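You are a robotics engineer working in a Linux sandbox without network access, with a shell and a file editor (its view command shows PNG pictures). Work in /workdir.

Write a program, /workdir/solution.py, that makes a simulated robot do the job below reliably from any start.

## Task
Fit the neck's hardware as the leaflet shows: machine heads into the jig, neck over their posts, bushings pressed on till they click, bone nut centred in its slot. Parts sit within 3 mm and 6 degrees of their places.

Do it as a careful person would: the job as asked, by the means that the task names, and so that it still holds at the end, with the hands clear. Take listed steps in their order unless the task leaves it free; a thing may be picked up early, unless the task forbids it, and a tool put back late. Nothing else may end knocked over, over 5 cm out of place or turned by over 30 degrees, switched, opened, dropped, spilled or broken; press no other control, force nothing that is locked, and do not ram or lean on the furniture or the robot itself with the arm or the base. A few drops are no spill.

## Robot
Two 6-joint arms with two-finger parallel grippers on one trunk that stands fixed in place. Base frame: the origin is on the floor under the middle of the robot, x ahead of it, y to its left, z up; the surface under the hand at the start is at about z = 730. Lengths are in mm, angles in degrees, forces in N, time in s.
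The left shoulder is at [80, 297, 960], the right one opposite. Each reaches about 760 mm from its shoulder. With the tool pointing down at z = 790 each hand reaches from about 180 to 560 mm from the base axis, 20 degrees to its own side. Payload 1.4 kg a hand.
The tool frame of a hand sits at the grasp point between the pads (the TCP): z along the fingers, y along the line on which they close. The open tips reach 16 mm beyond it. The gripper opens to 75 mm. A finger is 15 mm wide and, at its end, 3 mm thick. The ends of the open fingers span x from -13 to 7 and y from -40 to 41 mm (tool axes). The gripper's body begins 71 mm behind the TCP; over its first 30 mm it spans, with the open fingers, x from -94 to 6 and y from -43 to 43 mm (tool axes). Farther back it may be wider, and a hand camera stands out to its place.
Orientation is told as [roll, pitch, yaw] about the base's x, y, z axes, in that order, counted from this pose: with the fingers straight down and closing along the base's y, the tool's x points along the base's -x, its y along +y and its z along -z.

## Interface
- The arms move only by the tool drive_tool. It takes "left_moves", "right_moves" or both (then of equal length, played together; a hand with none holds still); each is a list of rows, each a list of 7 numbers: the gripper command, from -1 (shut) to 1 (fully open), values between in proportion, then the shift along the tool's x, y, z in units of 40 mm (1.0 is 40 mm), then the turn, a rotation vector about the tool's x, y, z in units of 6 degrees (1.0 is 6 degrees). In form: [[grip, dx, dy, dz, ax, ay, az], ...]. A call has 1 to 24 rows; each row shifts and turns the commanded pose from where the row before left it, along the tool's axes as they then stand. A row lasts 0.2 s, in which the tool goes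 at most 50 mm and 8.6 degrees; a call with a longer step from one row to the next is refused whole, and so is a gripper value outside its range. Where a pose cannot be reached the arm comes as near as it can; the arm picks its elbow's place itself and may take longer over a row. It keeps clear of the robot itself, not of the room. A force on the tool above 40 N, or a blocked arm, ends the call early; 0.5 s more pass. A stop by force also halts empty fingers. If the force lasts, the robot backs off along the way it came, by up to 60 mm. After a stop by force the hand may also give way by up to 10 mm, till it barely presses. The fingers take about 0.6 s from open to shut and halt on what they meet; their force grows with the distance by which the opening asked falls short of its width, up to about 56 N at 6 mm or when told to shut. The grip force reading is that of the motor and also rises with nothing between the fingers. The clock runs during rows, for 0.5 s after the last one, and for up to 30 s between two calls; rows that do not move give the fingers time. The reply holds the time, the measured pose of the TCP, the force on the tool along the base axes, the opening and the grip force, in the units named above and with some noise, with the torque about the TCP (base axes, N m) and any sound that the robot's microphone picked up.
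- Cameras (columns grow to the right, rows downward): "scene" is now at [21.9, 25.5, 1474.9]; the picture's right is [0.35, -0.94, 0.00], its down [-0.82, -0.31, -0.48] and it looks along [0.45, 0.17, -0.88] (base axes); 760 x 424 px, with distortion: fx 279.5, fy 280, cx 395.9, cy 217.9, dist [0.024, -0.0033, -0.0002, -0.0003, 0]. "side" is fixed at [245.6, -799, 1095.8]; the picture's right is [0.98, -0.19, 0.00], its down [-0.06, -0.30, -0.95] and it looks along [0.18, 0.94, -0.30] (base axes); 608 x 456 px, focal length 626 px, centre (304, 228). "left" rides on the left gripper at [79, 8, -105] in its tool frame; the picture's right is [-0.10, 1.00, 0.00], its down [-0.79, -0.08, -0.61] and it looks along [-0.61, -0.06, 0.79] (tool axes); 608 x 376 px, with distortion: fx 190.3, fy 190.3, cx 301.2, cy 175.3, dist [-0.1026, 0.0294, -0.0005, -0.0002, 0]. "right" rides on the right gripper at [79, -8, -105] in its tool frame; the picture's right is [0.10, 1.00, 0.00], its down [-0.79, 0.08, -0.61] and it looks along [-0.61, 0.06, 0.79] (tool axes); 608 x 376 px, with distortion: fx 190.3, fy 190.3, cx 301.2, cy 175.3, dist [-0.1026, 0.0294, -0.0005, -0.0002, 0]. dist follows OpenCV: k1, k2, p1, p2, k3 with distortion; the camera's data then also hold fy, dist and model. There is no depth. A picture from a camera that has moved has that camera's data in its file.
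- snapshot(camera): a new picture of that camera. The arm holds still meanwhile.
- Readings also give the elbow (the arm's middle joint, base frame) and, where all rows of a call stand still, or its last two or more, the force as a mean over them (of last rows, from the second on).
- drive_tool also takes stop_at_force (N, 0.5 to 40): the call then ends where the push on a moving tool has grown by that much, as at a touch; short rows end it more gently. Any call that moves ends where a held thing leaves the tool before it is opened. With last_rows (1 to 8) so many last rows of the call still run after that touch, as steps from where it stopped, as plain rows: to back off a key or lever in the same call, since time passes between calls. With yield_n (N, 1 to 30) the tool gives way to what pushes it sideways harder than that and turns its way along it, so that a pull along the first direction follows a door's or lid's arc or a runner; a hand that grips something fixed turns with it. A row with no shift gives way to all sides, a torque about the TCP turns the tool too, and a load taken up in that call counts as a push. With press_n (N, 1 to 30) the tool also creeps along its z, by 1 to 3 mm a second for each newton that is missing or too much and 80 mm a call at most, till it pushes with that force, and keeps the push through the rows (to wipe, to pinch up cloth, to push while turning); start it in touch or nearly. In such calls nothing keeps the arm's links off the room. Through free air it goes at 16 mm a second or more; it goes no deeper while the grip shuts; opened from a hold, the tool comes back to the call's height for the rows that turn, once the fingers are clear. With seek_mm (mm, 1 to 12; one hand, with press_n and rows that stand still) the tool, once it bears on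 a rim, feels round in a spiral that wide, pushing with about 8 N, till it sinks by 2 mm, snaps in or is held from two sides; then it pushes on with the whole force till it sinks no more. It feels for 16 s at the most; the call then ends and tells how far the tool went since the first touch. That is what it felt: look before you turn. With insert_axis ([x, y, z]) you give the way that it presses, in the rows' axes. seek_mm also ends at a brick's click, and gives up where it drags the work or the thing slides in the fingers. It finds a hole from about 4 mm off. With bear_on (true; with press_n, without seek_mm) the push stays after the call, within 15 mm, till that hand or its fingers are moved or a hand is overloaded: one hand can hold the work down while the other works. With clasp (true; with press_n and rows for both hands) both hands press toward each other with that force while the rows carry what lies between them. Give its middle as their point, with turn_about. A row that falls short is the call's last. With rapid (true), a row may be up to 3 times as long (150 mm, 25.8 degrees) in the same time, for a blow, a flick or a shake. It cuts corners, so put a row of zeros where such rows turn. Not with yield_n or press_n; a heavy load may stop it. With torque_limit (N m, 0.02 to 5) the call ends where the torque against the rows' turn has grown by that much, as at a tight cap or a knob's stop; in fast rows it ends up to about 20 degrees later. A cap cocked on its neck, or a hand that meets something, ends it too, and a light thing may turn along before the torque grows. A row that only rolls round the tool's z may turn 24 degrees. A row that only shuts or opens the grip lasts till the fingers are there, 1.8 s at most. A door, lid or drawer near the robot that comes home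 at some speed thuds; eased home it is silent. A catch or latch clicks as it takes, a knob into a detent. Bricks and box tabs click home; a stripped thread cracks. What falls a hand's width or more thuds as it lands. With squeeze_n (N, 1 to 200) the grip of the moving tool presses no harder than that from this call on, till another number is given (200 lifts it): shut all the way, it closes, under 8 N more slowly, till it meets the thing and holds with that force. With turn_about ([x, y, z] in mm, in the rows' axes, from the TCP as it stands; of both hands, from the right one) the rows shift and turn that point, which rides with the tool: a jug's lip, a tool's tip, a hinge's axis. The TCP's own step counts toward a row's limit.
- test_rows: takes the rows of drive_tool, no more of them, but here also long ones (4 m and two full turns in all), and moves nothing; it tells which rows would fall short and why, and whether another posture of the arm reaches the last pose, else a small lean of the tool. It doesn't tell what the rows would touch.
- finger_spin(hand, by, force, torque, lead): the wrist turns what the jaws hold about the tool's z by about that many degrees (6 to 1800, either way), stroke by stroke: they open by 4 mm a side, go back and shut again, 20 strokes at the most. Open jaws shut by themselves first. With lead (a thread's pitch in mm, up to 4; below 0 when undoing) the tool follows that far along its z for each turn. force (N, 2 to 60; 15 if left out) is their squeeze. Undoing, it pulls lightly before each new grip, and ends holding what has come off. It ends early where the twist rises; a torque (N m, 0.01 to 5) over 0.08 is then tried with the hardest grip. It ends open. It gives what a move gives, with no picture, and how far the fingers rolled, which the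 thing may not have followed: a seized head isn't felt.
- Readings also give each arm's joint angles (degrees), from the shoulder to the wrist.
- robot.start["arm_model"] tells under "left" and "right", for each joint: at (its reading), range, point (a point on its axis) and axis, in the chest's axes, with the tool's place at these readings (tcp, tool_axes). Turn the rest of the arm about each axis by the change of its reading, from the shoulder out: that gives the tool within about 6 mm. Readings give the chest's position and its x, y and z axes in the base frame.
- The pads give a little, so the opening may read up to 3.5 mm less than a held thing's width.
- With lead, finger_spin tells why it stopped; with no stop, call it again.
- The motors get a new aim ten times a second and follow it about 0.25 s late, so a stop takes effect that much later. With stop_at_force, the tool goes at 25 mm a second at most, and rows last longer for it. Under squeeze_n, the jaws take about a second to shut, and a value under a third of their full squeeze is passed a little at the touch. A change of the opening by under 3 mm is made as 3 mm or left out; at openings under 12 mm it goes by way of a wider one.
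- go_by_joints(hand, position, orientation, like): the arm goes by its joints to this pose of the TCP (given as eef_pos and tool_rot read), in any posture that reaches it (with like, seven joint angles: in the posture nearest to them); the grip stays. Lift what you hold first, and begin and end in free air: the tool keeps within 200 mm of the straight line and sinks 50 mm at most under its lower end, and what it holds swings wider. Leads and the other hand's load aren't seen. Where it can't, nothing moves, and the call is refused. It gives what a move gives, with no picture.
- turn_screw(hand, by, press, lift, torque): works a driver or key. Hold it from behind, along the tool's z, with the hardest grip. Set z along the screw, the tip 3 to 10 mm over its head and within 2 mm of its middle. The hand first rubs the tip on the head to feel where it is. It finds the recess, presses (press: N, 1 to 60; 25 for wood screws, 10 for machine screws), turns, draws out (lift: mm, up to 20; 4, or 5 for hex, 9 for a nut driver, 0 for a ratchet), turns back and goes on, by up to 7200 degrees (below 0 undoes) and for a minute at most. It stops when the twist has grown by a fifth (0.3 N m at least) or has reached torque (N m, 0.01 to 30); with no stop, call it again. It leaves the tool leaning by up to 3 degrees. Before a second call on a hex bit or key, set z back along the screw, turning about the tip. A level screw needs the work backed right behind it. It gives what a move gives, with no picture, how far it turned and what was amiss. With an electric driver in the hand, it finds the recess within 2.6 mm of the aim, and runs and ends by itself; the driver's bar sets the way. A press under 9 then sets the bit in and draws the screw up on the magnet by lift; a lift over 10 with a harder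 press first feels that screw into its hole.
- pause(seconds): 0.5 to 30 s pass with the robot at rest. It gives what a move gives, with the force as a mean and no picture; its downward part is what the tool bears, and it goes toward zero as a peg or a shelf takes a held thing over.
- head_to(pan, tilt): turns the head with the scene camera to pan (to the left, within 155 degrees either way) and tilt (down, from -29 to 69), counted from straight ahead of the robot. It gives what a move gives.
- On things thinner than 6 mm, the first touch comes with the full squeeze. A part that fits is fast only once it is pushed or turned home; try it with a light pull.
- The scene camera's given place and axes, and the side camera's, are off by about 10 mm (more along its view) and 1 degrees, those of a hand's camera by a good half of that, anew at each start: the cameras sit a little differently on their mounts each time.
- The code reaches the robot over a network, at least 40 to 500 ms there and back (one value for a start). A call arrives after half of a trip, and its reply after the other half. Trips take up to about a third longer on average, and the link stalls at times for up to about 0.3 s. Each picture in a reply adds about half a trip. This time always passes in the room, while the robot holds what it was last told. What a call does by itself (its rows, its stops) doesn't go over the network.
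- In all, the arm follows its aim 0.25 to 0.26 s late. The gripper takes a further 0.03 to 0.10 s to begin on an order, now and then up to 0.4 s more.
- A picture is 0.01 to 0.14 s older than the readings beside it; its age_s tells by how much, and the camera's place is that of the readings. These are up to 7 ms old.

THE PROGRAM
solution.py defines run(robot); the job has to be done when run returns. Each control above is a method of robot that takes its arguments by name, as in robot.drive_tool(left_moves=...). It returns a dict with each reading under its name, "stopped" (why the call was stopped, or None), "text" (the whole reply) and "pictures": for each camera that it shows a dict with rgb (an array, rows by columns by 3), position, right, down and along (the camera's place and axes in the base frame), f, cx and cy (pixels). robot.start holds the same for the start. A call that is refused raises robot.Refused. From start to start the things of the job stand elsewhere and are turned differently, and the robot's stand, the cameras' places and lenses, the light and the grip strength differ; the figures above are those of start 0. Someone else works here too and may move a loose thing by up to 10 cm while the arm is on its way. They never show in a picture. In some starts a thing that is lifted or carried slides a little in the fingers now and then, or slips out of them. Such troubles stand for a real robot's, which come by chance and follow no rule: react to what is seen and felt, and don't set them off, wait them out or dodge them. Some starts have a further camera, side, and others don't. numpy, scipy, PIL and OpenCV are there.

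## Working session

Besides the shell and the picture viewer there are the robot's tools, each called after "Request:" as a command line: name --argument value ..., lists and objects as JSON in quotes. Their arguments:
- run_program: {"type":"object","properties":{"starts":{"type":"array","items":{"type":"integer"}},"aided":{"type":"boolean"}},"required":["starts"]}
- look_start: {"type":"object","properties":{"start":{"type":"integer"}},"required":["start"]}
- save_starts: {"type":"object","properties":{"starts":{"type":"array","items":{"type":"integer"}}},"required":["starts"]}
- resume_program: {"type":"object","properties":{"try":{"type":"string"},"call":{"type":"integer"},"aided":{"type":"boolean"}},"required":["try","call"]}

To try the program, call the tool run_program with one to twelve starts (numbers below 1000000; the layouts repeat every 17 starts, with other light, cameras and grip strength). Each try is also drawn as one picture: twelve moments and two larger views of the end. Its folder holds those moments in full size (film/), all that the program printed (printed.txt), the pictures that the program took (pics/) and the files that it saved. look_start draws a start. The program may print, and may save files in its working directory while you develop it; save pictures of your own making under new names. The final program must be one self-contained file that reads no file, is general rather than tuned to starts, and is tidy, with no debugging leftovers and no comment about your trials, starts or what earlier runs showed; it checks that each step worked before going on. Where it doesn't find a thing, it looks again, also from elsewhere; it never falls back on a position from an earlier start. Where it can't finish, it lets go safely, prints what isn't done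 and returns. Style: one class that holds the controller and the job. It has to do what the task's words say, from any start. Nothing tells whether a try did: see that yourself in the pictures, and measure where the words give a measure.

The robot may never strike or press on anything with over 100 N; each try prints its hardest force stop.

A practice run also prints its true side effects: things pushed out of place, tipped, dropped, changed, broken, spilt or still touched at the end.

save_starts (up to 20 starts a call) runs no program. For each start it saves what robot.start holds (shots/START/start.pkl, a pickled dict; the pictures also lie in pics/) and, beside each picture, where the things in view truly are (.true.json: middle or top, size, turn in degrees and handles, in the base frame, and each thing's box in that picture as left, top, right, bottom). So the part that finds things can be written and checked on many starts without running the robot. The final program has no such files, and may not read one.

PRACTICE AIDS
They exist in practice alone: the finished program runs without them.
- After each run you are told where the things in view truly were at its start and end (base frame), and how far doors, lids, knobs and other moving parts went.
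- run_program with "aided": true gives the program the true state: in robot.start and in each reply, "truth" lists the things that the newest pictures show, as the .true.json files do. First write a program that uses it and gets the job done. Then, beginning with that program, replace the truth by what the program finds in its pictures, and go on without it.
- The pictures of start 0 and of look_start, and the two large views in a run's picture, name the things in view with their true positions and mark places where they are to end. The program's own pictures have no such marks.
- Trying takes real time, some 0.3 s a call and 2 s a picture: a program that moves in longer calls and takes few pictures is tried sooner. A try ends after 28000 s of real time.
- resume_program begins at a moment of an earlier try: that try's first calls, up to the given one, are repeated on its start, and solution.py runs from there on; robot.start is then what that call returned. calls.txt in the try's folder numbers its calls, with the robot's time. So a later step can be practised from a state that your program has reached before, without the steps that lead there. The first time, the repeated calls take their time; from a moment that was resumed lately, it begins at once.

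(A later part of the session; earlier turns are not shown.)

```bash
cd /workdir && ls && wc -l src/* && diff -r src src_035 | head -400
```

```text
base.py
core.py
crop.py
dev
dump.py
fing.py
finger.pkl
fit1.py
fit2.py
g.pkl
geo.py
hv.pkl
kin.py
mk.py
mk.sh
mont.py
old
ortho.py
pics
plot.py
poses.pkl
poses2.pkl
rep.py
runs
shots
solution.py
src
src_026
src_028
src_033
src_035
src_old
start0
t.py
t2.py
tab.py
v
vis.py
  102 src/a_geom.py
  227 src/b_shapes.py
  176 src/c_image.py
   77 src/c_kinds.py
  276 src/d_state.py
  248 src/e_motion.py
  197 src/f_find.py
   95 src/g_plan.py
  372 src/h_job.py
 1770 total
diff -r src/b_shapes.py src_035/b_shapes.py
140,159c140
<                   prism(disc(0, 0, 2.82, 12), -0.02, 9.67, "hole", edges="top bottom")])
< 
< 
< def fallen_head_shape(side, shaft):
<     """A head on its side: the post toward -x, the key to this side of y, and its shaft at this height."""
<     return shape([
<         prism(box(-9.3, -0.3, -8.2 * side, 12.1 * side), 0, 18.4, "chrome", "mirror", "top", 2.5),
<         prism(box(-POST_HEIGHT, -15, -2, 2), 10.5, 10.7, "chrome", edges="top", step=2.5),
<         prism(box(-7.5, -4.9, 15 * side, 27.2 * side), shaft + 0.8, shaft + 1, "chrome", edges="top", step=2.5),
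<         prism(box(-8.7, -3.7, 27.5 * side, 40.5 * side), shaft - 4, shaft + 9.3, "chrome", "mirror", "top", 2.5)])
< 
< 
< def fallen_bushing_shape(lean):
<     """A bushing that leans by so many degrees toward -x, with the origin under its middle."""
<     form, place = bushing_shape(), pose(axes=about(-ALONG, lean)) @ flat(z=-SHANK_LENGTH)
<     place = flat(z=-carry(place, form.corners)[:, 2].min()) @ place
<     form.corners, form.skin, form.points = (carry(place, points) for points in (form.corners, form.skin, form.points))
<     form.pieces = form.pieces @ place[:3, :3].T
<     form.planes = (form.planes * [1, 1, 1, -1]) @ invert(place) * [1, 1, 1, -1]
<     return form
---
>                   prism(disc(0, 0, 2.82, 12), 9, 9.67, "hole", edges="top")])
diff -r src/c_kinds.py src_035/c_kinds.py
9c9
<          turns=(0,), weight=0.0, recheck=1.5, overrun=4.0, tip=0.0, **more):
---
>          turns=(0,), weight=0.0, recheck=1.5, overrun=4.0, **more):
15,16c15,16
<     likeness, share: how well its colours and edges must match. tip: the turn that rights a fallen part."""
<     sort = SimpleNamespace(name=name, forms=forms, hold=np.array(hold, float), pad=np.array(pad, float), tip=tip,
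---
>     likeness, share: how well its colours and edges must match."""
>     return SimpleNamespace(name=name, forms=forms, hold=np.array(hold, float), pad=np.array(pad, float),
20,31d19
<     for form in forms:
<         form.kind = sort
<     return sort
< 
< 
< def fallen(sort, forms, hold, pad, tip, headings=(0,), **more):
<     """A kind of part as it lies after a fall, its top toward -x. Its tipping grips are tilted far to one side."""
<     yaws, tilts = np.array([(heading + 90 - 90 * way, 5 + way * tilt)
<                             for heading in headings for way in (1, -1) for tilt in (tip - 40, tip / 2)]).T
<     shared = {key: getattr(sort, key) for key in ("opening", "width", "give", "depth", "tint", "likeness", "share")}
<     return kind(sort.name, forms, hold, pad, turns=(), tip=tip, yaw_range=360, **{**shared, **more},
<                 tipping=holding(np.array(hold, float), pad, attitude(yaws, tilts)))
50,54d37
< HEAD_ON_SIDE = fallen(HEAD, [fallen_head_shape(side, shaft) for side in (-1, 1) for shaft in (7.5, 14)],
<                       (-27, 0, 10), (0, 0, 12), 60, yaws=(0, 180), level=15.0)
< BUSHING_ON_SIDE = fallen(BUSHING, [fallen_bushing_shape(80)], (-1.5, 0, 7), (0, 0, 13.5), 60,
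<                          yaws=(0, 90, 180, 270), width=(7.5, 15), level=8.0)
< BUSHING_ON_TOP = fallen(BUSHING, [fallen_bushing_shape(180)], (0, 0, 9), (0, 0, 14), 75, YAWS, width=(7.5, 15))
diff -r src/d_state.py src_035/d_state.py
41c41
<                                faint=False, slot=slice(size, size + len(sigma)), number=len(self.nodes))
---
>                                slot=slice(size, size + len(sigma)), number=len(self.nodes))
49c49
<         part.kind, part.opening, part.seat, part.presses, part.clicked = sort, sort.opening, None, 0, False
---
>         part.kind, part.seat, part.presses, part.clicked = sort, None, 0, False
diff -r src/f_find.py src_035/f_find.py
14,18c14
<                 sort, last = part.kind, self.between(self.board, part)[0][:3, 3]
<                 self.search([part], last)
<                 if part.name == BUSHING.name:
<                     self.see_how_it_lies(part)
<                 part.faint = part.kind is sort and np.linalg.norm(part.local[:3, 3] - last) < 3   # it never moved
---
>                 self.search([part], self.between(self.board, part)[0][:3, 3])
73,74c69,70
<     def look_down_at(self, point, hands=None, distance=120.0, tilt=-5.0):
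<         """Brings a camera over a point of the board, with the hand as near to this tilt as the arms allow."""
---
>     def look_down_at(self, point, hands=None, distance=120.0):
>         """Brings a camera over a point of the board, as nearly straight over it as the arms allow."""
76c72
<         hand, goal = self.easiest(hands or self.hands, poses, ((TILTS - tilt) / 20) ** 2)
---
>         hand, goal = self.easiest(hands or self.hands, poses, ((TILTS + 5) / 20) ** 2)
91c87,88
<             view = None if all(part.found for part in parts) else self.look_down_at(station)
---
>             sought = [part for part in parts if not part.found]
>             view = self.look_down_at(station) if sought else None
93,94c90,91
<                 for sort in (HEAD, BUSHING, NUT) + (() if near is None else (HEAD_ON_SIDE, BUSHING_ON_SIDE)):
<                     self.find_parts(view, sort, parts, station, near is None)
---
>                 for sort in (HEAD, BUSHING, NUT):
>                     self.find_parts(view, [part for part in sought if part.kind is sort], station, near is None)
99,101c96,97
<     def find_parts(self, view, sort, parts, station, as_laid_out):
<         """Finds as many of these parts as show as one kind in a picture round a point of the board."""
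<         parts, tried, dismissed = [part for part in parts if part.name == sort.name and not part.found], [], []
---
>     def find_parts(self, view, parts, station, as_laid_out):
>         """Finds as many of these parts of one kind as show in a picture round a point of the board."""
103a100
>         sort, tried, dismissed = parts[0].kind, [], []
122d118
<             parts[0].kind, parts[0].form = sort, sort.forms[number]
161c157
<             part.kind, part.form = form.kind, form
---
>             part.form = form
183,192d178
< 
<     def see_how_it_lies(self, bushing):
<         """Tells from near and aslant whether a strayed bushing stands, is upside down, or lies on its side."""
<         place = flat(*bushing.local[:3, 3])
<         guesses = [(sort.forms[0], place, spread((2, 2, 0.2), (0.2, 0.2, 0))) for sort in (BUSHING, BUSHING_ON_TOP)]
<         guesses += [(BUSHING_ON_SIDE.forms[0], place @ flat(yaw=yaw), spread((2, 2, 0.2), (0.2, 0.2, 10)))
<                     for yaw in YAWS[::2]]
<         view = self.look_down_at(place[:3, 3], distance=85.0, tilt=10.0)
<         if view is None or not self.choose(view, bushing, guesses, 0.5):
<             raise RuntimeError("a bushing is not to be made out")
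diff -r src/g_plan.py src_035/g_plan.py
35c35
<         gripper, hit = gripper_shape(part.opening, with_camera=True), np.zeros(len(poses), bool)
---
>         gripper, hit = gripper_shape(part.kind.opening, with_camera=True), np.zeros(len(poses), bool)
47c47
<     def free_spots(self, part, keep_clear, tipped=np.eye(4)):
---
>     def free_spots(self, part, keep_clear):
53c53
<         footprints = carry(flat(yaw=YAWS) @ tipped, part.form.corners)[..., :2]
---
>         footprints = carry(flat(yaw=YAWS), part.form.corners)[..., :2]
93d92
<         part.opening = min(sort.opening, sort.width[1] + 5)   # it may be hemmed in
diff -r src/h_job.py src_035/h_job.py
26c26
<         if not (self.see(hand, part) or part.faint):
---
>         if not self.see(hand, part):
66,67c66,67
<         self.reach_for(hand, part, grip, sort.pad, part.opening, sort.depth)
<         base, part.seat, part.faint = part.parent, None, False
---
>         self.reach_for(hand, part, grip, sort.pad, sort.opening, sort.depth)
>         base, part.seat = part.parent, None
85c85
<         self.set_fingers(hand, part.opening)
---
>         self.set_fingers(hand, part.kind.opening)
170,171c170,171
<     def set_down(self, hand, part, tipped=np.eye(4)):
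<         """Gets rid of a held part: the neck goes back where it lay, another onto the free felt, tipped if asked."""
---
>     def set_down(self, hand, part):
>         """Gets rid of a held part: the neck goes back where it lay, another onto the free felt."""
173,174c173
<                          [spot @ flat(yaw=yaw) @ tipped for spot, fits in self.free_spots(part, [], tipped)
<                           for yaw in YAWS[fits]])
---
>                          [spot @ flat(yaw=yaw) for spot, fits in self.free_spots(part, []) for yaw in YAWS[fits]])
177,178c176,177
<         index = next((i for i, in cheapest(self.effort(hand, goals) + ways, len(goals))
<                       if not self.clashes(part, goals[i:i + 1])[0] and self.in_reach(hand, goals[i])), None)
---
>         index = next((i for i, in cheapest(self.effort(hand, goals) + ways)
>                       if not self.clashes(part, goals[i:i + 1])[0]), None)
185,197d183
<     def stand_up(self, part):
<         """Tips a fallen part toward upright by tilting the hand, or first takes it to where there is room for that."""
<         poses = self.place(part) @ part.kind.tipping
<         hand, goal = self.easiest(self.hands, poses, np.where(self.clashes(part, poses), np.inf, 0))
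<         if hand is None:
<             self.carry_on(part, self.board, flat())
<         else:
<             grip = invert(self.place(part)) @ goal
<             tipped = pose(axes=about(grip[:3, 1], -part.kind.tip * np.sign(grip[2, 0])))
<             self.pick(hand, part, grip)
<             self.set_down(hand, part, flat(z=-carry(tipped, part.form.corners)[:, 2].min()) @ tipped)
<         part.found = False
< 
215,218c201
<                 toppled = [part for part in self.parts if part.kind.tip]
<                 if toppled:
<                     self.stand_up(toppled[0])
<                 elif step():
---
>                 if step():
```

```bash
cd /workdir && cat src/a_geom.py src/b_shapes.py src/c_kinds.py
```

```text
"""Fits the hardware of a guitar neck: machine heads, neck, bushings and nut.

Every thing is a set of convex solids whose edges are matched to the pictures. One Kalman filter
holds the places of all things together with the errors of the arms and cameras. The arms are
commanded joint by joint, with their friction and softness allowed for.
Lengths are in mm and forces in N; poses are 4 x 4 matrices, or arrays of them.
"""
from types import SimpleNamespace

import cv2
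import numpy as np
from scipy.spatial import ConvexHull
from scipy.spatial.transform import Rotation

DEG = np.pi / 180
ALONG, UP = np.eye(3)[1:]
SKEW = np.cross(np.eye(3)[:, None], np.eye(3)).transpose(0, 2, 1)


# ------------------------------------------------------------------ rigid motions

def turn(vector):
    """Rotation matrix of a rotation vector."""
    angle = np.linalg.norm(vector, axis=-1)[..., None, None] + 1e-12
    k = np.einsum("...i,ijk->...jk", vector, SKEW) / angle
    return np.eye(3) + np.sin(angle) * k + (1 - np.cos(angle)) * k @ k


def about(axis, degrees):
    return turn(np.multiply.outer(np.multiply(degrees, DEG), axis))


def pose(at=(0, 0, 0), axes=np.eye(3)):
    out = np.zeros(np.broadcast_shapes(np.shape(at)[:-1], axes.shape[:-2]) + (4, 4))
    out[..., :3, :3], out[..., :3, 3], out[..., 3, 3] = axes, at, 1
    return out


def flat(x=0.0, y=0.0, z=0.0, yaw=0.0):
    """An upright pose; yaw in degrees."""
    return pose((x, y, z), about(UP, yaw))


def invert(t):
    return np.linalg.inv(t)


def carry(t, points):
    shift = t[..., :3, 3] if np.ndim(points) == 1 else t[..., None, :3, 3]
    return np.asarray(points, float) @ t[..., :3, :3].swapaxes(-1, -2) + shift


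def twist(six):
    """Pose of a shift followed by a rotation vector."""
    return pose(six[..., :3], turn(six[..., 3:]))


def untwist(t):
    vector = Rotation.from_matrix(t[..., :3, :3].reshape(-1, 3, 3)).as_rotvec()
    return np.concatenate([t[..., :3, 3], vector.reshape(t.shape[:-2] + (3,))], -1)


def gap(goal, now):
    """Shift and rotation vector from one pose to another, along their common parent's axes."""
    return untwist(pose(goal[..., :3, 3] - now[..., :3, 3],
                        goal[..., :3, :3] @ now[..., :3, :3].swapaxes(-1, -2)))


def adjoint(t):
    """Turns a small twist of a frame into the same motion told in the frame's parent."""
    out = np.kron(np.eye(2), t[:3, :3])
    out[:3, 3:] = np.tensordot(t[:3, 3], SKEW, 1) @ t[:3, :3]
    return out


def yaw_of(t):
    return np.arctan2(t[..., 1, 0], t[..., 0, 0]) / DEG


def lean_of(t):
    return np.arccos(np.clip(t[..., 2, 2], -1, 1)) / DEG


def wrap(degrees):
    return (degrees + 180) % 360 - 180


def spread(shift, angle):
    """Six standard deviations from mm and degrees, each one number or three."""
    return np.r_[np.ones(3) * shift, np.ones(3) * angle * DEG]


def attitude(yaw, tilt):
    """Tool axes with a level closing line: fingers tilted away from the camera, then turned."""
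    return about(UP, yaw) @ about(-ALONG, tilt) @ np.diag([-1.0, 1.0, -1.0])


def holding(point, pad, axes):
    """Tool poses with these axes that bring the point `pad` of the tool to a point."""
    return pose(point - axes @ pad, axes)


# ------------------------------------------------------------------ shapes of the things

COLOURS = {
    "unknown": (np.nan,) * 3, "table": (225, 190, 140), "felt": (75, 125, 95),
    "ply": (230, 190, 125), "ply side": (105, 80, 45), "steel": (180, 185, 190),
    "black": (50, 50, 55), "cork": (215, 155, 95), "cork side": (125, 85, 50),
    "maple": (230, 190, 105), "maple side": (125, 95, 40), "rosewood": (110, 80, 68),
    "rosewood side": (55, 35, 22), "hole": (55, 40, 22), "bone": (235, 235, 228),
    "bone side": (150, 155, 140), "ivory": (240, 235, 205), "chrome": (225, 225, 220), "mirror": (105, 125, 100),
    "brass": (170, 135, 50), "brass top": (170, 135, 50)}
MATERIALS = list(COLOURS)
PALETTE = np.array(list(COLOURS.values()), float)
GLEAM = np.zeros((len(MATERIALS), 2, 3))   # two ways in which a shiny material's colour varies
GLEAM[-2:] = [(2.55, 2.0, 0.75), (0, 0, 0)], [(1.0, 0.8, 0.3), (0.6, 0.8, 1.0)]

BOARD_HALF = (165.0, 370.0)
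TABLE_HEIGHT, BOARD_THICKNESS, STAND_HEIGHT, NECK_BLOCKS = 730.0, 9.0, 8.0, 14.0
POST_ROW, POST_PITCH, POST_HEIGHT = 21.0, 37.0, 37.0
POCKET_FLOOR, POCKET_RIM = 15.0, 21.0
HOUSING_HEIGHT = 11.0
STOCK_THICKNESS, SHANK_LENGTH = 14.0, 6.0
NUT_SLOT, NUT_HEIGHT = (0.0, 91.7, 19.0), 9.5

# The outline of a finger: tool z, outer y, back edge x, inner y (y counted from the pad).
FINGER = np.array([
    (15, 2.79, -7.2, 0.20), (12, 3.46, -9.9, 0.19), (8, 4.23, -13.5, 0.20), (3, 5.13, -18.0, 0.20),
    (-3, 6.14, -23.0, 0.48), (-10, 7.41, -28.8, 0.81), (-18, 10.36, -35.1, 1.43),
    (-27, 14.23, -42.0, 2.04), (-36, 17.97, -48.8, 2.59), (-44, 21.32, -54.8, 3.07)])
FINGER_FRONT, FINGER_TIP = 5.85, 16.0


def box(x0, x1, y0, y1, corner=0.0):
    (x0, x1), (y0, y1), c = sorted((x0, x1)), sorted((y0, y1)), corner
    if not c:
        return [(x0, y0), (x1, y0), (x1, y1), (x0, y1)]
    return [(x0 + c, y0), (x1 - c, y0), (x1, y0 + c), (x1, y1 - c),
            (x1 - c, y1), (x0 + c, y1), (x0, y1 - c), (x0, y0 + c)]


def disc(x, y, radius, sides=14):
    angle = np.arange(sides) * 2 * np.pi / sides
    radius *= 2 / (1 + np.cos(np.pi / sides))
    return np.c_[x + radius * np.cos(angle), y + radius * np.sin(angle)]


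def prism(outline, low, high, top, side=None, edges="top bottom upright", step=3.0):
    """A convex solid over an anticlockwise outline, with points along the named edges."""
    outline = np.array(outline, float)
    count = len(outline)
    lower, upper = (np.c_[outline, np.full(count, z)] for z in (low, high))
    sides = np.cross(np.roll(lower, -1, 0) - lower, UP)
    normals = np.vstack([UP, -UP, sides / np.linalg.norm(sides, axis=1, keepdims=True)])
    ends = {"top": (upper, np.roll(upper, -1, 0)), "bottom": (lower, np.roll(lower, -1, 0)),
            "upright": (lower, upper)}
    samples = []
    for name in edges.split():
        for a, b in zip(*ends[name]):
            length = np.linalg.norm(b - a)
            n = max(1, round(length / step))
            samples += [np.r_[a + (b - a) * (i + 0.5) / n, (b - a) / n] for i in range(n)]
    return (np.c_[normals, (normals * np.vstack([upper[0], lower[0], lower])).sum(1)],
            [top] + [side or top] * (count + 1), samples, np.vstack([lower, upper]))


def hull(points, material):
    planes = np.unique(ConvexHull(points).equations.round(5), axis=0) * [1, 1, 1, -1]
    return planes, [material] * len(planes), [], np.array(points, float)


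def shape(solids):
    """Joins solids: their planes, the planes' materials, edge points and edge pieces."""
    samples = np.array([s for solid in solids for s in solid[2]]).reshape(-1, 6)
    return SimpleNamespace(
        planes=np.vstack([solid[0] for solid in solids]),
        materials=np.array([MATERIALS.index(m) for solid in solids for m in solid[1]]),
        first=np.cumsum([0] + [len(solid[0]) for solid in solids[:-1]]),
        corners=np.vstack([solid[3] for solid in solids]),
        skin=np.vstack([(solid[3] + np.roll(solid[3], k, 0)) / 2 for solid in solids for k in (0, 1)]),
        points=samples[:, :3], pieces=samples[:, 3:])


def board_shape():
    x, y = BOARD_HALF
    return shape([prism(box(-x - 20, 3000, -3000, 3000), -30, -BOARD_THICKNESS, "table", edges=""),
                  prism(box(-x, x, -y, y), -BOARD_THICKNESS, 0, "felt", "ply side", "top", 8)])


def jig_shape():
    """Origin under the middle of the pockets, y toward the heel."""
    solids = [prism(box(-48, 48, -75, 75, 3), 0, 12, "ply", "ply side", "top bottom", 5),
              prism(box(-36, 36, 70, 572), 0, 12, "ply", "ply side", "top bottom", 8),
              prism(box(-39, 39, -56, 56), 12, POCKET_FLOOR, "steel", edges="top", step=4),
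              prism(box(-29, 29, 493.5, 553.5), 12, 26, "cork", "cork side", step=4)]
    near, far, half, wall = 11.55, 34.35, 10.4, 3.7
    walls = [(near - wall, near, -half, half), (near - wall, far + wall, -half - wall, -half),
             (near - wall, far + wall, half, half + wall), (far, far + wall, -1, half),
             (far, far + wall, -half, -9)]
    for side in (-1, 1):
        solids.append(prism(box(side * 29.5, side * 35.5, 507, 546), 12, 37.5, "black", step=4))
        solids += [prism(box(side * x0, side * x1, y + y0, y + y1), POCKET_FLOOR, POCKET_RIM, "black",
                         step=4) for y in (-POST_PITCH, 0, POST_PITCH) for x0, x1, y0, y1 in walls]
    return shape(solids)


def neck_shape():
    """Origin under the middle of the holes, y toward the heel."""
    stock = [(4, -78), (35, -62), (37, 58), (24, 72), (-24, 72), (-37, 58), (-35, -52), (-30, -68.5)]
    rims = "top bottom"
    solids = [
        prism(stock, 0, STOCK_THICKNESS, "maple", "maple side", rims, 4),
        prism([(-24, 72), (24, 72), (21.5, 86), (-21.5, 86)], 0, STOCK_THICKNESS, "maple",
              "maple side", rims, 4),
        prism([(-21.5, 85.3), (21.5, 85.3), (28, 558.4), (-28, 558.4)], 8, 19, "maple side", edges=""),
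        prism([(-21.55, 94.55), (21.55, 94.55), (28.05, 558.4), (-28.05, 558.4)], 19, 25, "rosewood",
              "rosewood side", "top", 8),
        prism(box(-21.6, 21.6, 85.2, 88.7), 19, 24.7, "rosewood", "rosewood side", rims, 4)]
    solids += [prism(disc(x, y, 5.0), STOCK_THICKNESS - 1, STOCK_THICKNESS + 0.02, "hole", edges="top")
               for x in (-POST_ROW, POST_ROW) for y in (-POST_PITCH, 0, POST_PITCH)]
    frets = 94.7 + 648.5 * (1 - 2 ** (-np.arange(23) / 12))
    solids += [prism(disc(0, frets[n - 1:n + 1].mean(), 3.2, 8), 24, 25.03, "bone", edges="top")
               for n in (3, 5, 7, 9, 15, 17, 19, 21)]
    return shape(solids)


def head_shape(shaft):
    """Origin under the post, x toward the key, whose shaft runs at y = shaft."""
    return shape([
        prism(box(-8.2, 12.1, -9.2, 9.2), 0, 9.8, "chrome", "mirror", "top", 2.5),
        prism(disc(0, 0, 4.5, 8), 9.8, 15, "unknown", edges=""),
        prism(disc(0, 0, 2.85, 10), 15, POST_HEIGHT - 3, "mirror", edges="upright"),
        prism(disc(0, 0, 2.15, 8), POST_HEIGHT - 1.6, POST_HEIGHT - 0.1, "chrome", edges="top", step=2),
        prism(box(13, 27.5, shaft - 1.45, shaft + 1.45), 7.3, 8.3, "chrome", edges="top", step=2.5),
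        prism(box(27.2, 40.8, shaft - 9.35, shaft + 9.35, 1.9), 7.4, 8.1, "ivory", edges="top bottom", step=2.5)])


def bushing_shape():
    """Origin in the middle of the shank's end."""
    return shape([prism(disc(0, 0, 4.7), 0, SHANK_LENGTH, "brass", edges="bottom upright", step=2),
                  prism(disc(0, 0, 7.03, 18), SHANK_LENGTH, 9.65, "brass top", "brass", "top bottom"),
                  prism(disc(0, 0, 2.82, 12), -0.02, 9.67, "hole", edges="top bottom")])


def fallen_head_shape(side, shaft):
    """A head on its side: the post toward -x, the key to this side of y, and its shaft at this height."""
    return shape([
        prism(box(-9.3, -0.3, -8.2 * side, 12.1 * side), 0, 18.4, "chrome", "mirror", "top", 2.5),
        prism(box(-POST_HEIGHT, -15, -2, 2), 10.5, 10.7, "chrome", edges="top", step=2.5),
        prism(box(-7.5, -4.9, 15 * side, 27.2 * side), shaft + 0.8, shaft + 1, "chrome", edges="top", step=2.5),
        prism(box(-8.7, -3.7, 27.5 * side, 40.5 * side), shaft - 4, shaft + 9.3, "chrome", "mirror", "top", 2.5)])


def fallen_bushing_shape(lean):
    """A bushing that leans by so many degrees toward -x, with the origin under its middle."""
    form, place = bushing_shape(), pose(axes=about(-ALONG, lean)) @ flat(z=-SHANK_LENGTH)
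    place = flat(z=-carry(place, form.corners)[:, 2].min()) @ place
    form.corners, form.skin, form.points = (carry(place, points) for points in (form.corners, form.skin, form.points))
    form.pieces = form.pieces @ place[:3, :3].T
    form.planes = (form.planes * [1, 1, 1, -1]) @ invert(place) * [1, 1, 1, -1]
    return form


def nut_shape(side, edges):
    """Origin in the middle of the underside, x along its length."""
    return shape([prism(box(-21.5, 21.5, -2.5, 2.5), 0, NUT_HEIGHT, "chrome", side, edges, 2.5)])


def stand_shape(name):
    """What a part is laid out on, in that part's frame."""
    outlines = {"bushing": [disc(0, 0, 4.5)], "nut": [box(-13, 13, -8, 8)],
                "neck": [box(-30, 30, -30, 30), box(-30, 30, 495, 555)]}[name]
    return shape([prism(outline, -NECK_BLOCKS, 0, "cork") for outline in outlines])


def gripper_shape(opening, grow=0.0, with_camera=False):
    """Fingers and body in the tool frame, the fingers grown by a margin."""
    outline = np.vstack([(FINGER_TIP, 2.6, -6.5, 0.2), FINGER, (-58, 28, -100, 3)])
    solids = [prism(box(-100, 8, -48, 48), -100, -58, "unknown", edges="")]
    if with_camera:
        solids.append(prism(box(8, 106, -24, 24), -150, -102, "unknown", edges=""))
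    for side in (-1, 1):
        for part in (outline[[0, 4, 6]], outline[[6, 10]], outline[10:]):
            points = [(x, side * (opening / 2 + y), z + grow) for z, outer, back, inner in part
                      for x in (FINGER_FRONT + grow, back - grow) for y in (inner - grow, outer + grow)]
            solids.append(hull(points, "unknown"))
    return shape(solids)


def cast(scene, origin, rays):
    """How far along each ray the (shape, pose) pairs are first hit, and on which material."""
    depth, material = np.full(len(rays), np.inf), np.zeros(len(rays), int)
    for form, place in scene:
        start, way = carry(invert(place), origin), rays @ place[:3, :3]
        way[np.abs(way) < 1e-9] = 1e-9
        ends = (np.array([form.corners.min(0), form.corners.max(0)])[:, None] - start) / way
        near = np.flatnonzero(ends.min(0).max(1) < np.minimum(ends.max(0).min(1), depth))
        if not len(near):
            continue
        slope = (way[near] @ form.planes[:, :3].T).astype("f4")
        slope[np.abs(slope) < 1e-7] = 1e-7
        reach = (form.planes[:, 3] - form.planes[:, :3] @ start).astype("f4") / slope
        inward = np.where(slope < 0, reach, -np.inf)
        enter = np.maximum.reduceat(inward, form.first, 1)
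        leave = np.minimum.reduceat(np.where(slope > 0, reach, np.inf), form.first, 1)
        first = np.where((enter < leave) & (enter > 0), enter, np.inf).min(1)
        hit = first < depth[near]
        depth[near[hit]] = first[hit]
        material[near[hit]] = form.materials[np.abs(inward[hit] - first[hit, None]).argmin(1)]
    return depth, material


def distance(form, points):
    """Lower bound of each point's distance from a shape; below zero inside."""
    outside = points.astype("f4") @ form.planes[:, :3].T.astype("f4") - form.planes[:, 3].astype("f4")
    return np.maximum.reduceat(outside, form.first, -1).min(-1)


def grid_of(x, y):
    return np.stack(np.broadcast_arrays(x, y[:, None], 0.0), -1)


def heights(scene, points):
    """Height and material of a scene's top, over or under each point."""
    eye = UP * 20000
    depth, material = cast(scene, eye, (points.reshape(-1, 3) * [1, 1, 0] - eye) / eye[2])
    return (eye[2] - depth).reshape(points.shape[:-1]), material.reshape(points.shape[:-1])


# ------------------------------------------------------------------ how each kind of part is handled

YAWS, TILTS = np.arange(24) * 15.0, np.arange(-10, 41, 5.0)
LEVEL_GRIPS = attitude(YAWS[:, None], TILTS)
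FINGER_CORNER = np.array([FINGER_FRONT, 0, FINGER_TIP])


def kind(name, forms, hold, pad, axes=LEVEL_GRIPS, awkward=((TILTS - 12) / 14) ** 2, yaws=YAWS,
         turns=(0,), weight=0.0, recheck=1.5, overrun=4.0, tip=0.0, **more):
    """hold, pad: the points of the part and of the tool that meet in a grip. axes, awkward: the grips'
    attitudes by yaw and tilt, and their cost. yaws: of grips that hold. turns: that change nothing.
    opening, width: of the fingers before and in a grip. give: how it can shift and turn between them.
    entry: the height over its seat at which it must be in line to within `aim`; home: the height under
    which it is in; overrun: how far beyond its seat it is sent. level: of its showing top.
    likeness, share: how well its colours and edges must match. tip: the turn that rights a fallen part."""
    sort = SimpleNamespace(name=name, forms=forms, hold=np.array(hold, float), pad=np.array(pad, float), tip=tip,
                           grips=holding(np.array(hold, float), pad, axes), turns=np.isin(YAWS, turns),
                           awkward=np.where(np.isin(YAWS, yaws)[:, None], awkward, np.inf),
                           weight=weight, recheck=recheck, overrun=overrun, **more)
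    for form in forms:
        form.kind = sort
    return sort


def fallen(sort, forms, hold, pad, tip, headings=(0,), **more):
    """A kind of part as it lies after a fall, its top toward -x. Its tipping grips are tilted far to one side."""
    yaws, tilts = np.array([(heading + 90 - 90 * way, 5 + way * tilt)
                            for heading in headings for way in (1, -1) for tilt in (tip - 40, tip / 2)]).T
    shared = {key: getattr(sort, key) for key in ("opening", "width", "give", "depth", "tint", "likeness", "share")}
    return kind(sort.name, forms, hold, pad, turns=(), tip=tip, yaw_range=360, **{**shared, **more},
                tipping=holding(np.array(hold, float), pad, attitude(yaws, tilts)))


TREBLE, BASS = head_shape(5.0), head_shape(-5.0)
HEAD = kind("machine head", [TREBLE, BASS], (0, 0, 28), (0, 0, 8), recheck=4.0, opening=32, width=(3, 8),
            give=np.array([0.6, 0.1, 1, 0.1, 1, 0.7]), entry=6.0, aim=0.5, home=1.5, depth=2.5,
            tint=PALE, likeness=0.5, share=0.8, level=10.0, yaw_range=360)
BUSHING = kind("bushing", [bushing_shape()], (0, 0, 8.3), (1.5, 0, 11.5), turns=YAWS, opening=28, width=(11.5, 15),
               give=np.array([0.4, 0.2, 1, 0.5, 1, 0.7]), entry=18.0, aim=0.4, home=9.0, depth=2.0,
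               tint=YELLOW, likeness=0.65, share=0.6, level=10.0, yaw_range=1)
NUT = kind("nut", [nut_shape("mirror", "top")], (0, 0, 6), FINGER_CORNER, yaws=(0, 180), opening=22, width=(2.5, 6),
           give=np.array([1, 0.1, 1, 0.1, 1, 0.1]), entry=5.0, aim=0.35, home=3.8, overrun=0.5, depth=1.3,
           tint=PALE, likeness=0.6, share=0.8, level=NUT_HEIGHT, yaw_range=180)
NUT_IN_SLOT, NUT_PLAY = nut_shape("bone side", "top bottom upright"), 1.5
NECK_LEANS, NECK_TILTS = (grid.ravel() for grid in np.meshgrid(np.arange(0, 26, 5.0), (0, 8, 16)))
NECK = kind("neck", [neck_shape()], (0, 246, 16), (0, 0, 2), yaws=(270,), weight=5.0, opening=75,
            axes=about(-ALONG, NECK_LEANS) @ attitude(YAWS[:, None], NECK_TILTS),
            awkward=(NECK_LEANS / 14) ** 2 + (NECK_TILTS / 20) ** 2,
            width=(40, 52), give=np.array([1, 0.3, 1, 0.5, 1, 0.7]), entry=26.0, aim=0.6, home=4.0, depth=3.0)
HEAD_ON_SIDE = fallen(HEAD, [fallen_head_shape(side, shaft) for side in (-1, 1) for shaft in (7.5, 14)],
                      (-27, 0, 10), (0, 0, 12), 60, yaws=(0, 180), level=15.0)
BUSHING_ON_SIDE = fallen(BUSHING, [fallen_bushing_shape(80)], (-1.5, 0, 7), (0, 0, 13.5), 60,
                         yaws=(0, 90, 180, 270), width=(7.5, 15), level=8.0)
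BUSHING_ON_TOP = fallen(BUSHING, [fallen_bushing_shape(180)], (0, 0, 9), (0, 0, 14), 75, YAWS, width=(7.5, 15))

HEAD_SEATS = [(form, flat(side * POST_ROW, y, POCKET_FLOOR, 90 - 90 * side))
              for form, side in ((TREBLE, -1), (BASS, 1)) for y in (POST_PITCH, 0, -POST_PITCH)]
NECK_SEAT = flat(z=POCKET_FLOOR + HOUSING_HEIGHT)
BUSHING_SEAT = flat(z=HOUSING_HEIGHT + STOCK_THICKNESS - SHANK_LENGTH)
NUT_SEAT = flat(*NUT_SLOT)
SEATED = {HEAD.name: spread((0.7, 0.7, 0.15), (0.3, 0.3, 2)), NECK.name: spread((0.8, 0.8, 0.3), (0.05, 0.3, 0.2)),
          BUSHING.name: spread((0.2, 0.2, 2), (1, 1, 0)), NUT.name: spread((1, 0.2, 0.1), (0.5, 0.2, 0.5))}
LEANING = spread((3, 3, 2), 5)
LEANS = np.vstack([about(UP, YAWS[::4]) @ ALONG * 12, about(UP, YAWS[::2]) @ ALONG * 24]) * DEG
ASIDES = np.array([(0, 0), (-1, 0), (-4, 0), (3, 0), (0, 3), (0, -3), (-7, 0), (6, 0)])   # along, across the pads
JIG_GRIPS = holding(np.array([-25, POST_PITCH, POCKET_FLOOR + 1]), FINGER_CORNER, attitude(0, np.arange(20, 41, 5.0)))
EASY_REACH, MOST_PULL = 575.0, 41.0
RELAY_COST, TRIES = 2.0, 12
PRESS_OPENING, FIRST_PRESS, HARDEST_PRESS = 9.0, 25.0, 34.0


def cheapest(costs, count=60):
    """Indices of the lowest finite costs, in order."""
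    order = np.argsort(costs, axis=None)[:count]
    return zip(*np.unravel_index(order[np.isfinite(costs.ravel()[order])], costs.shape))
```

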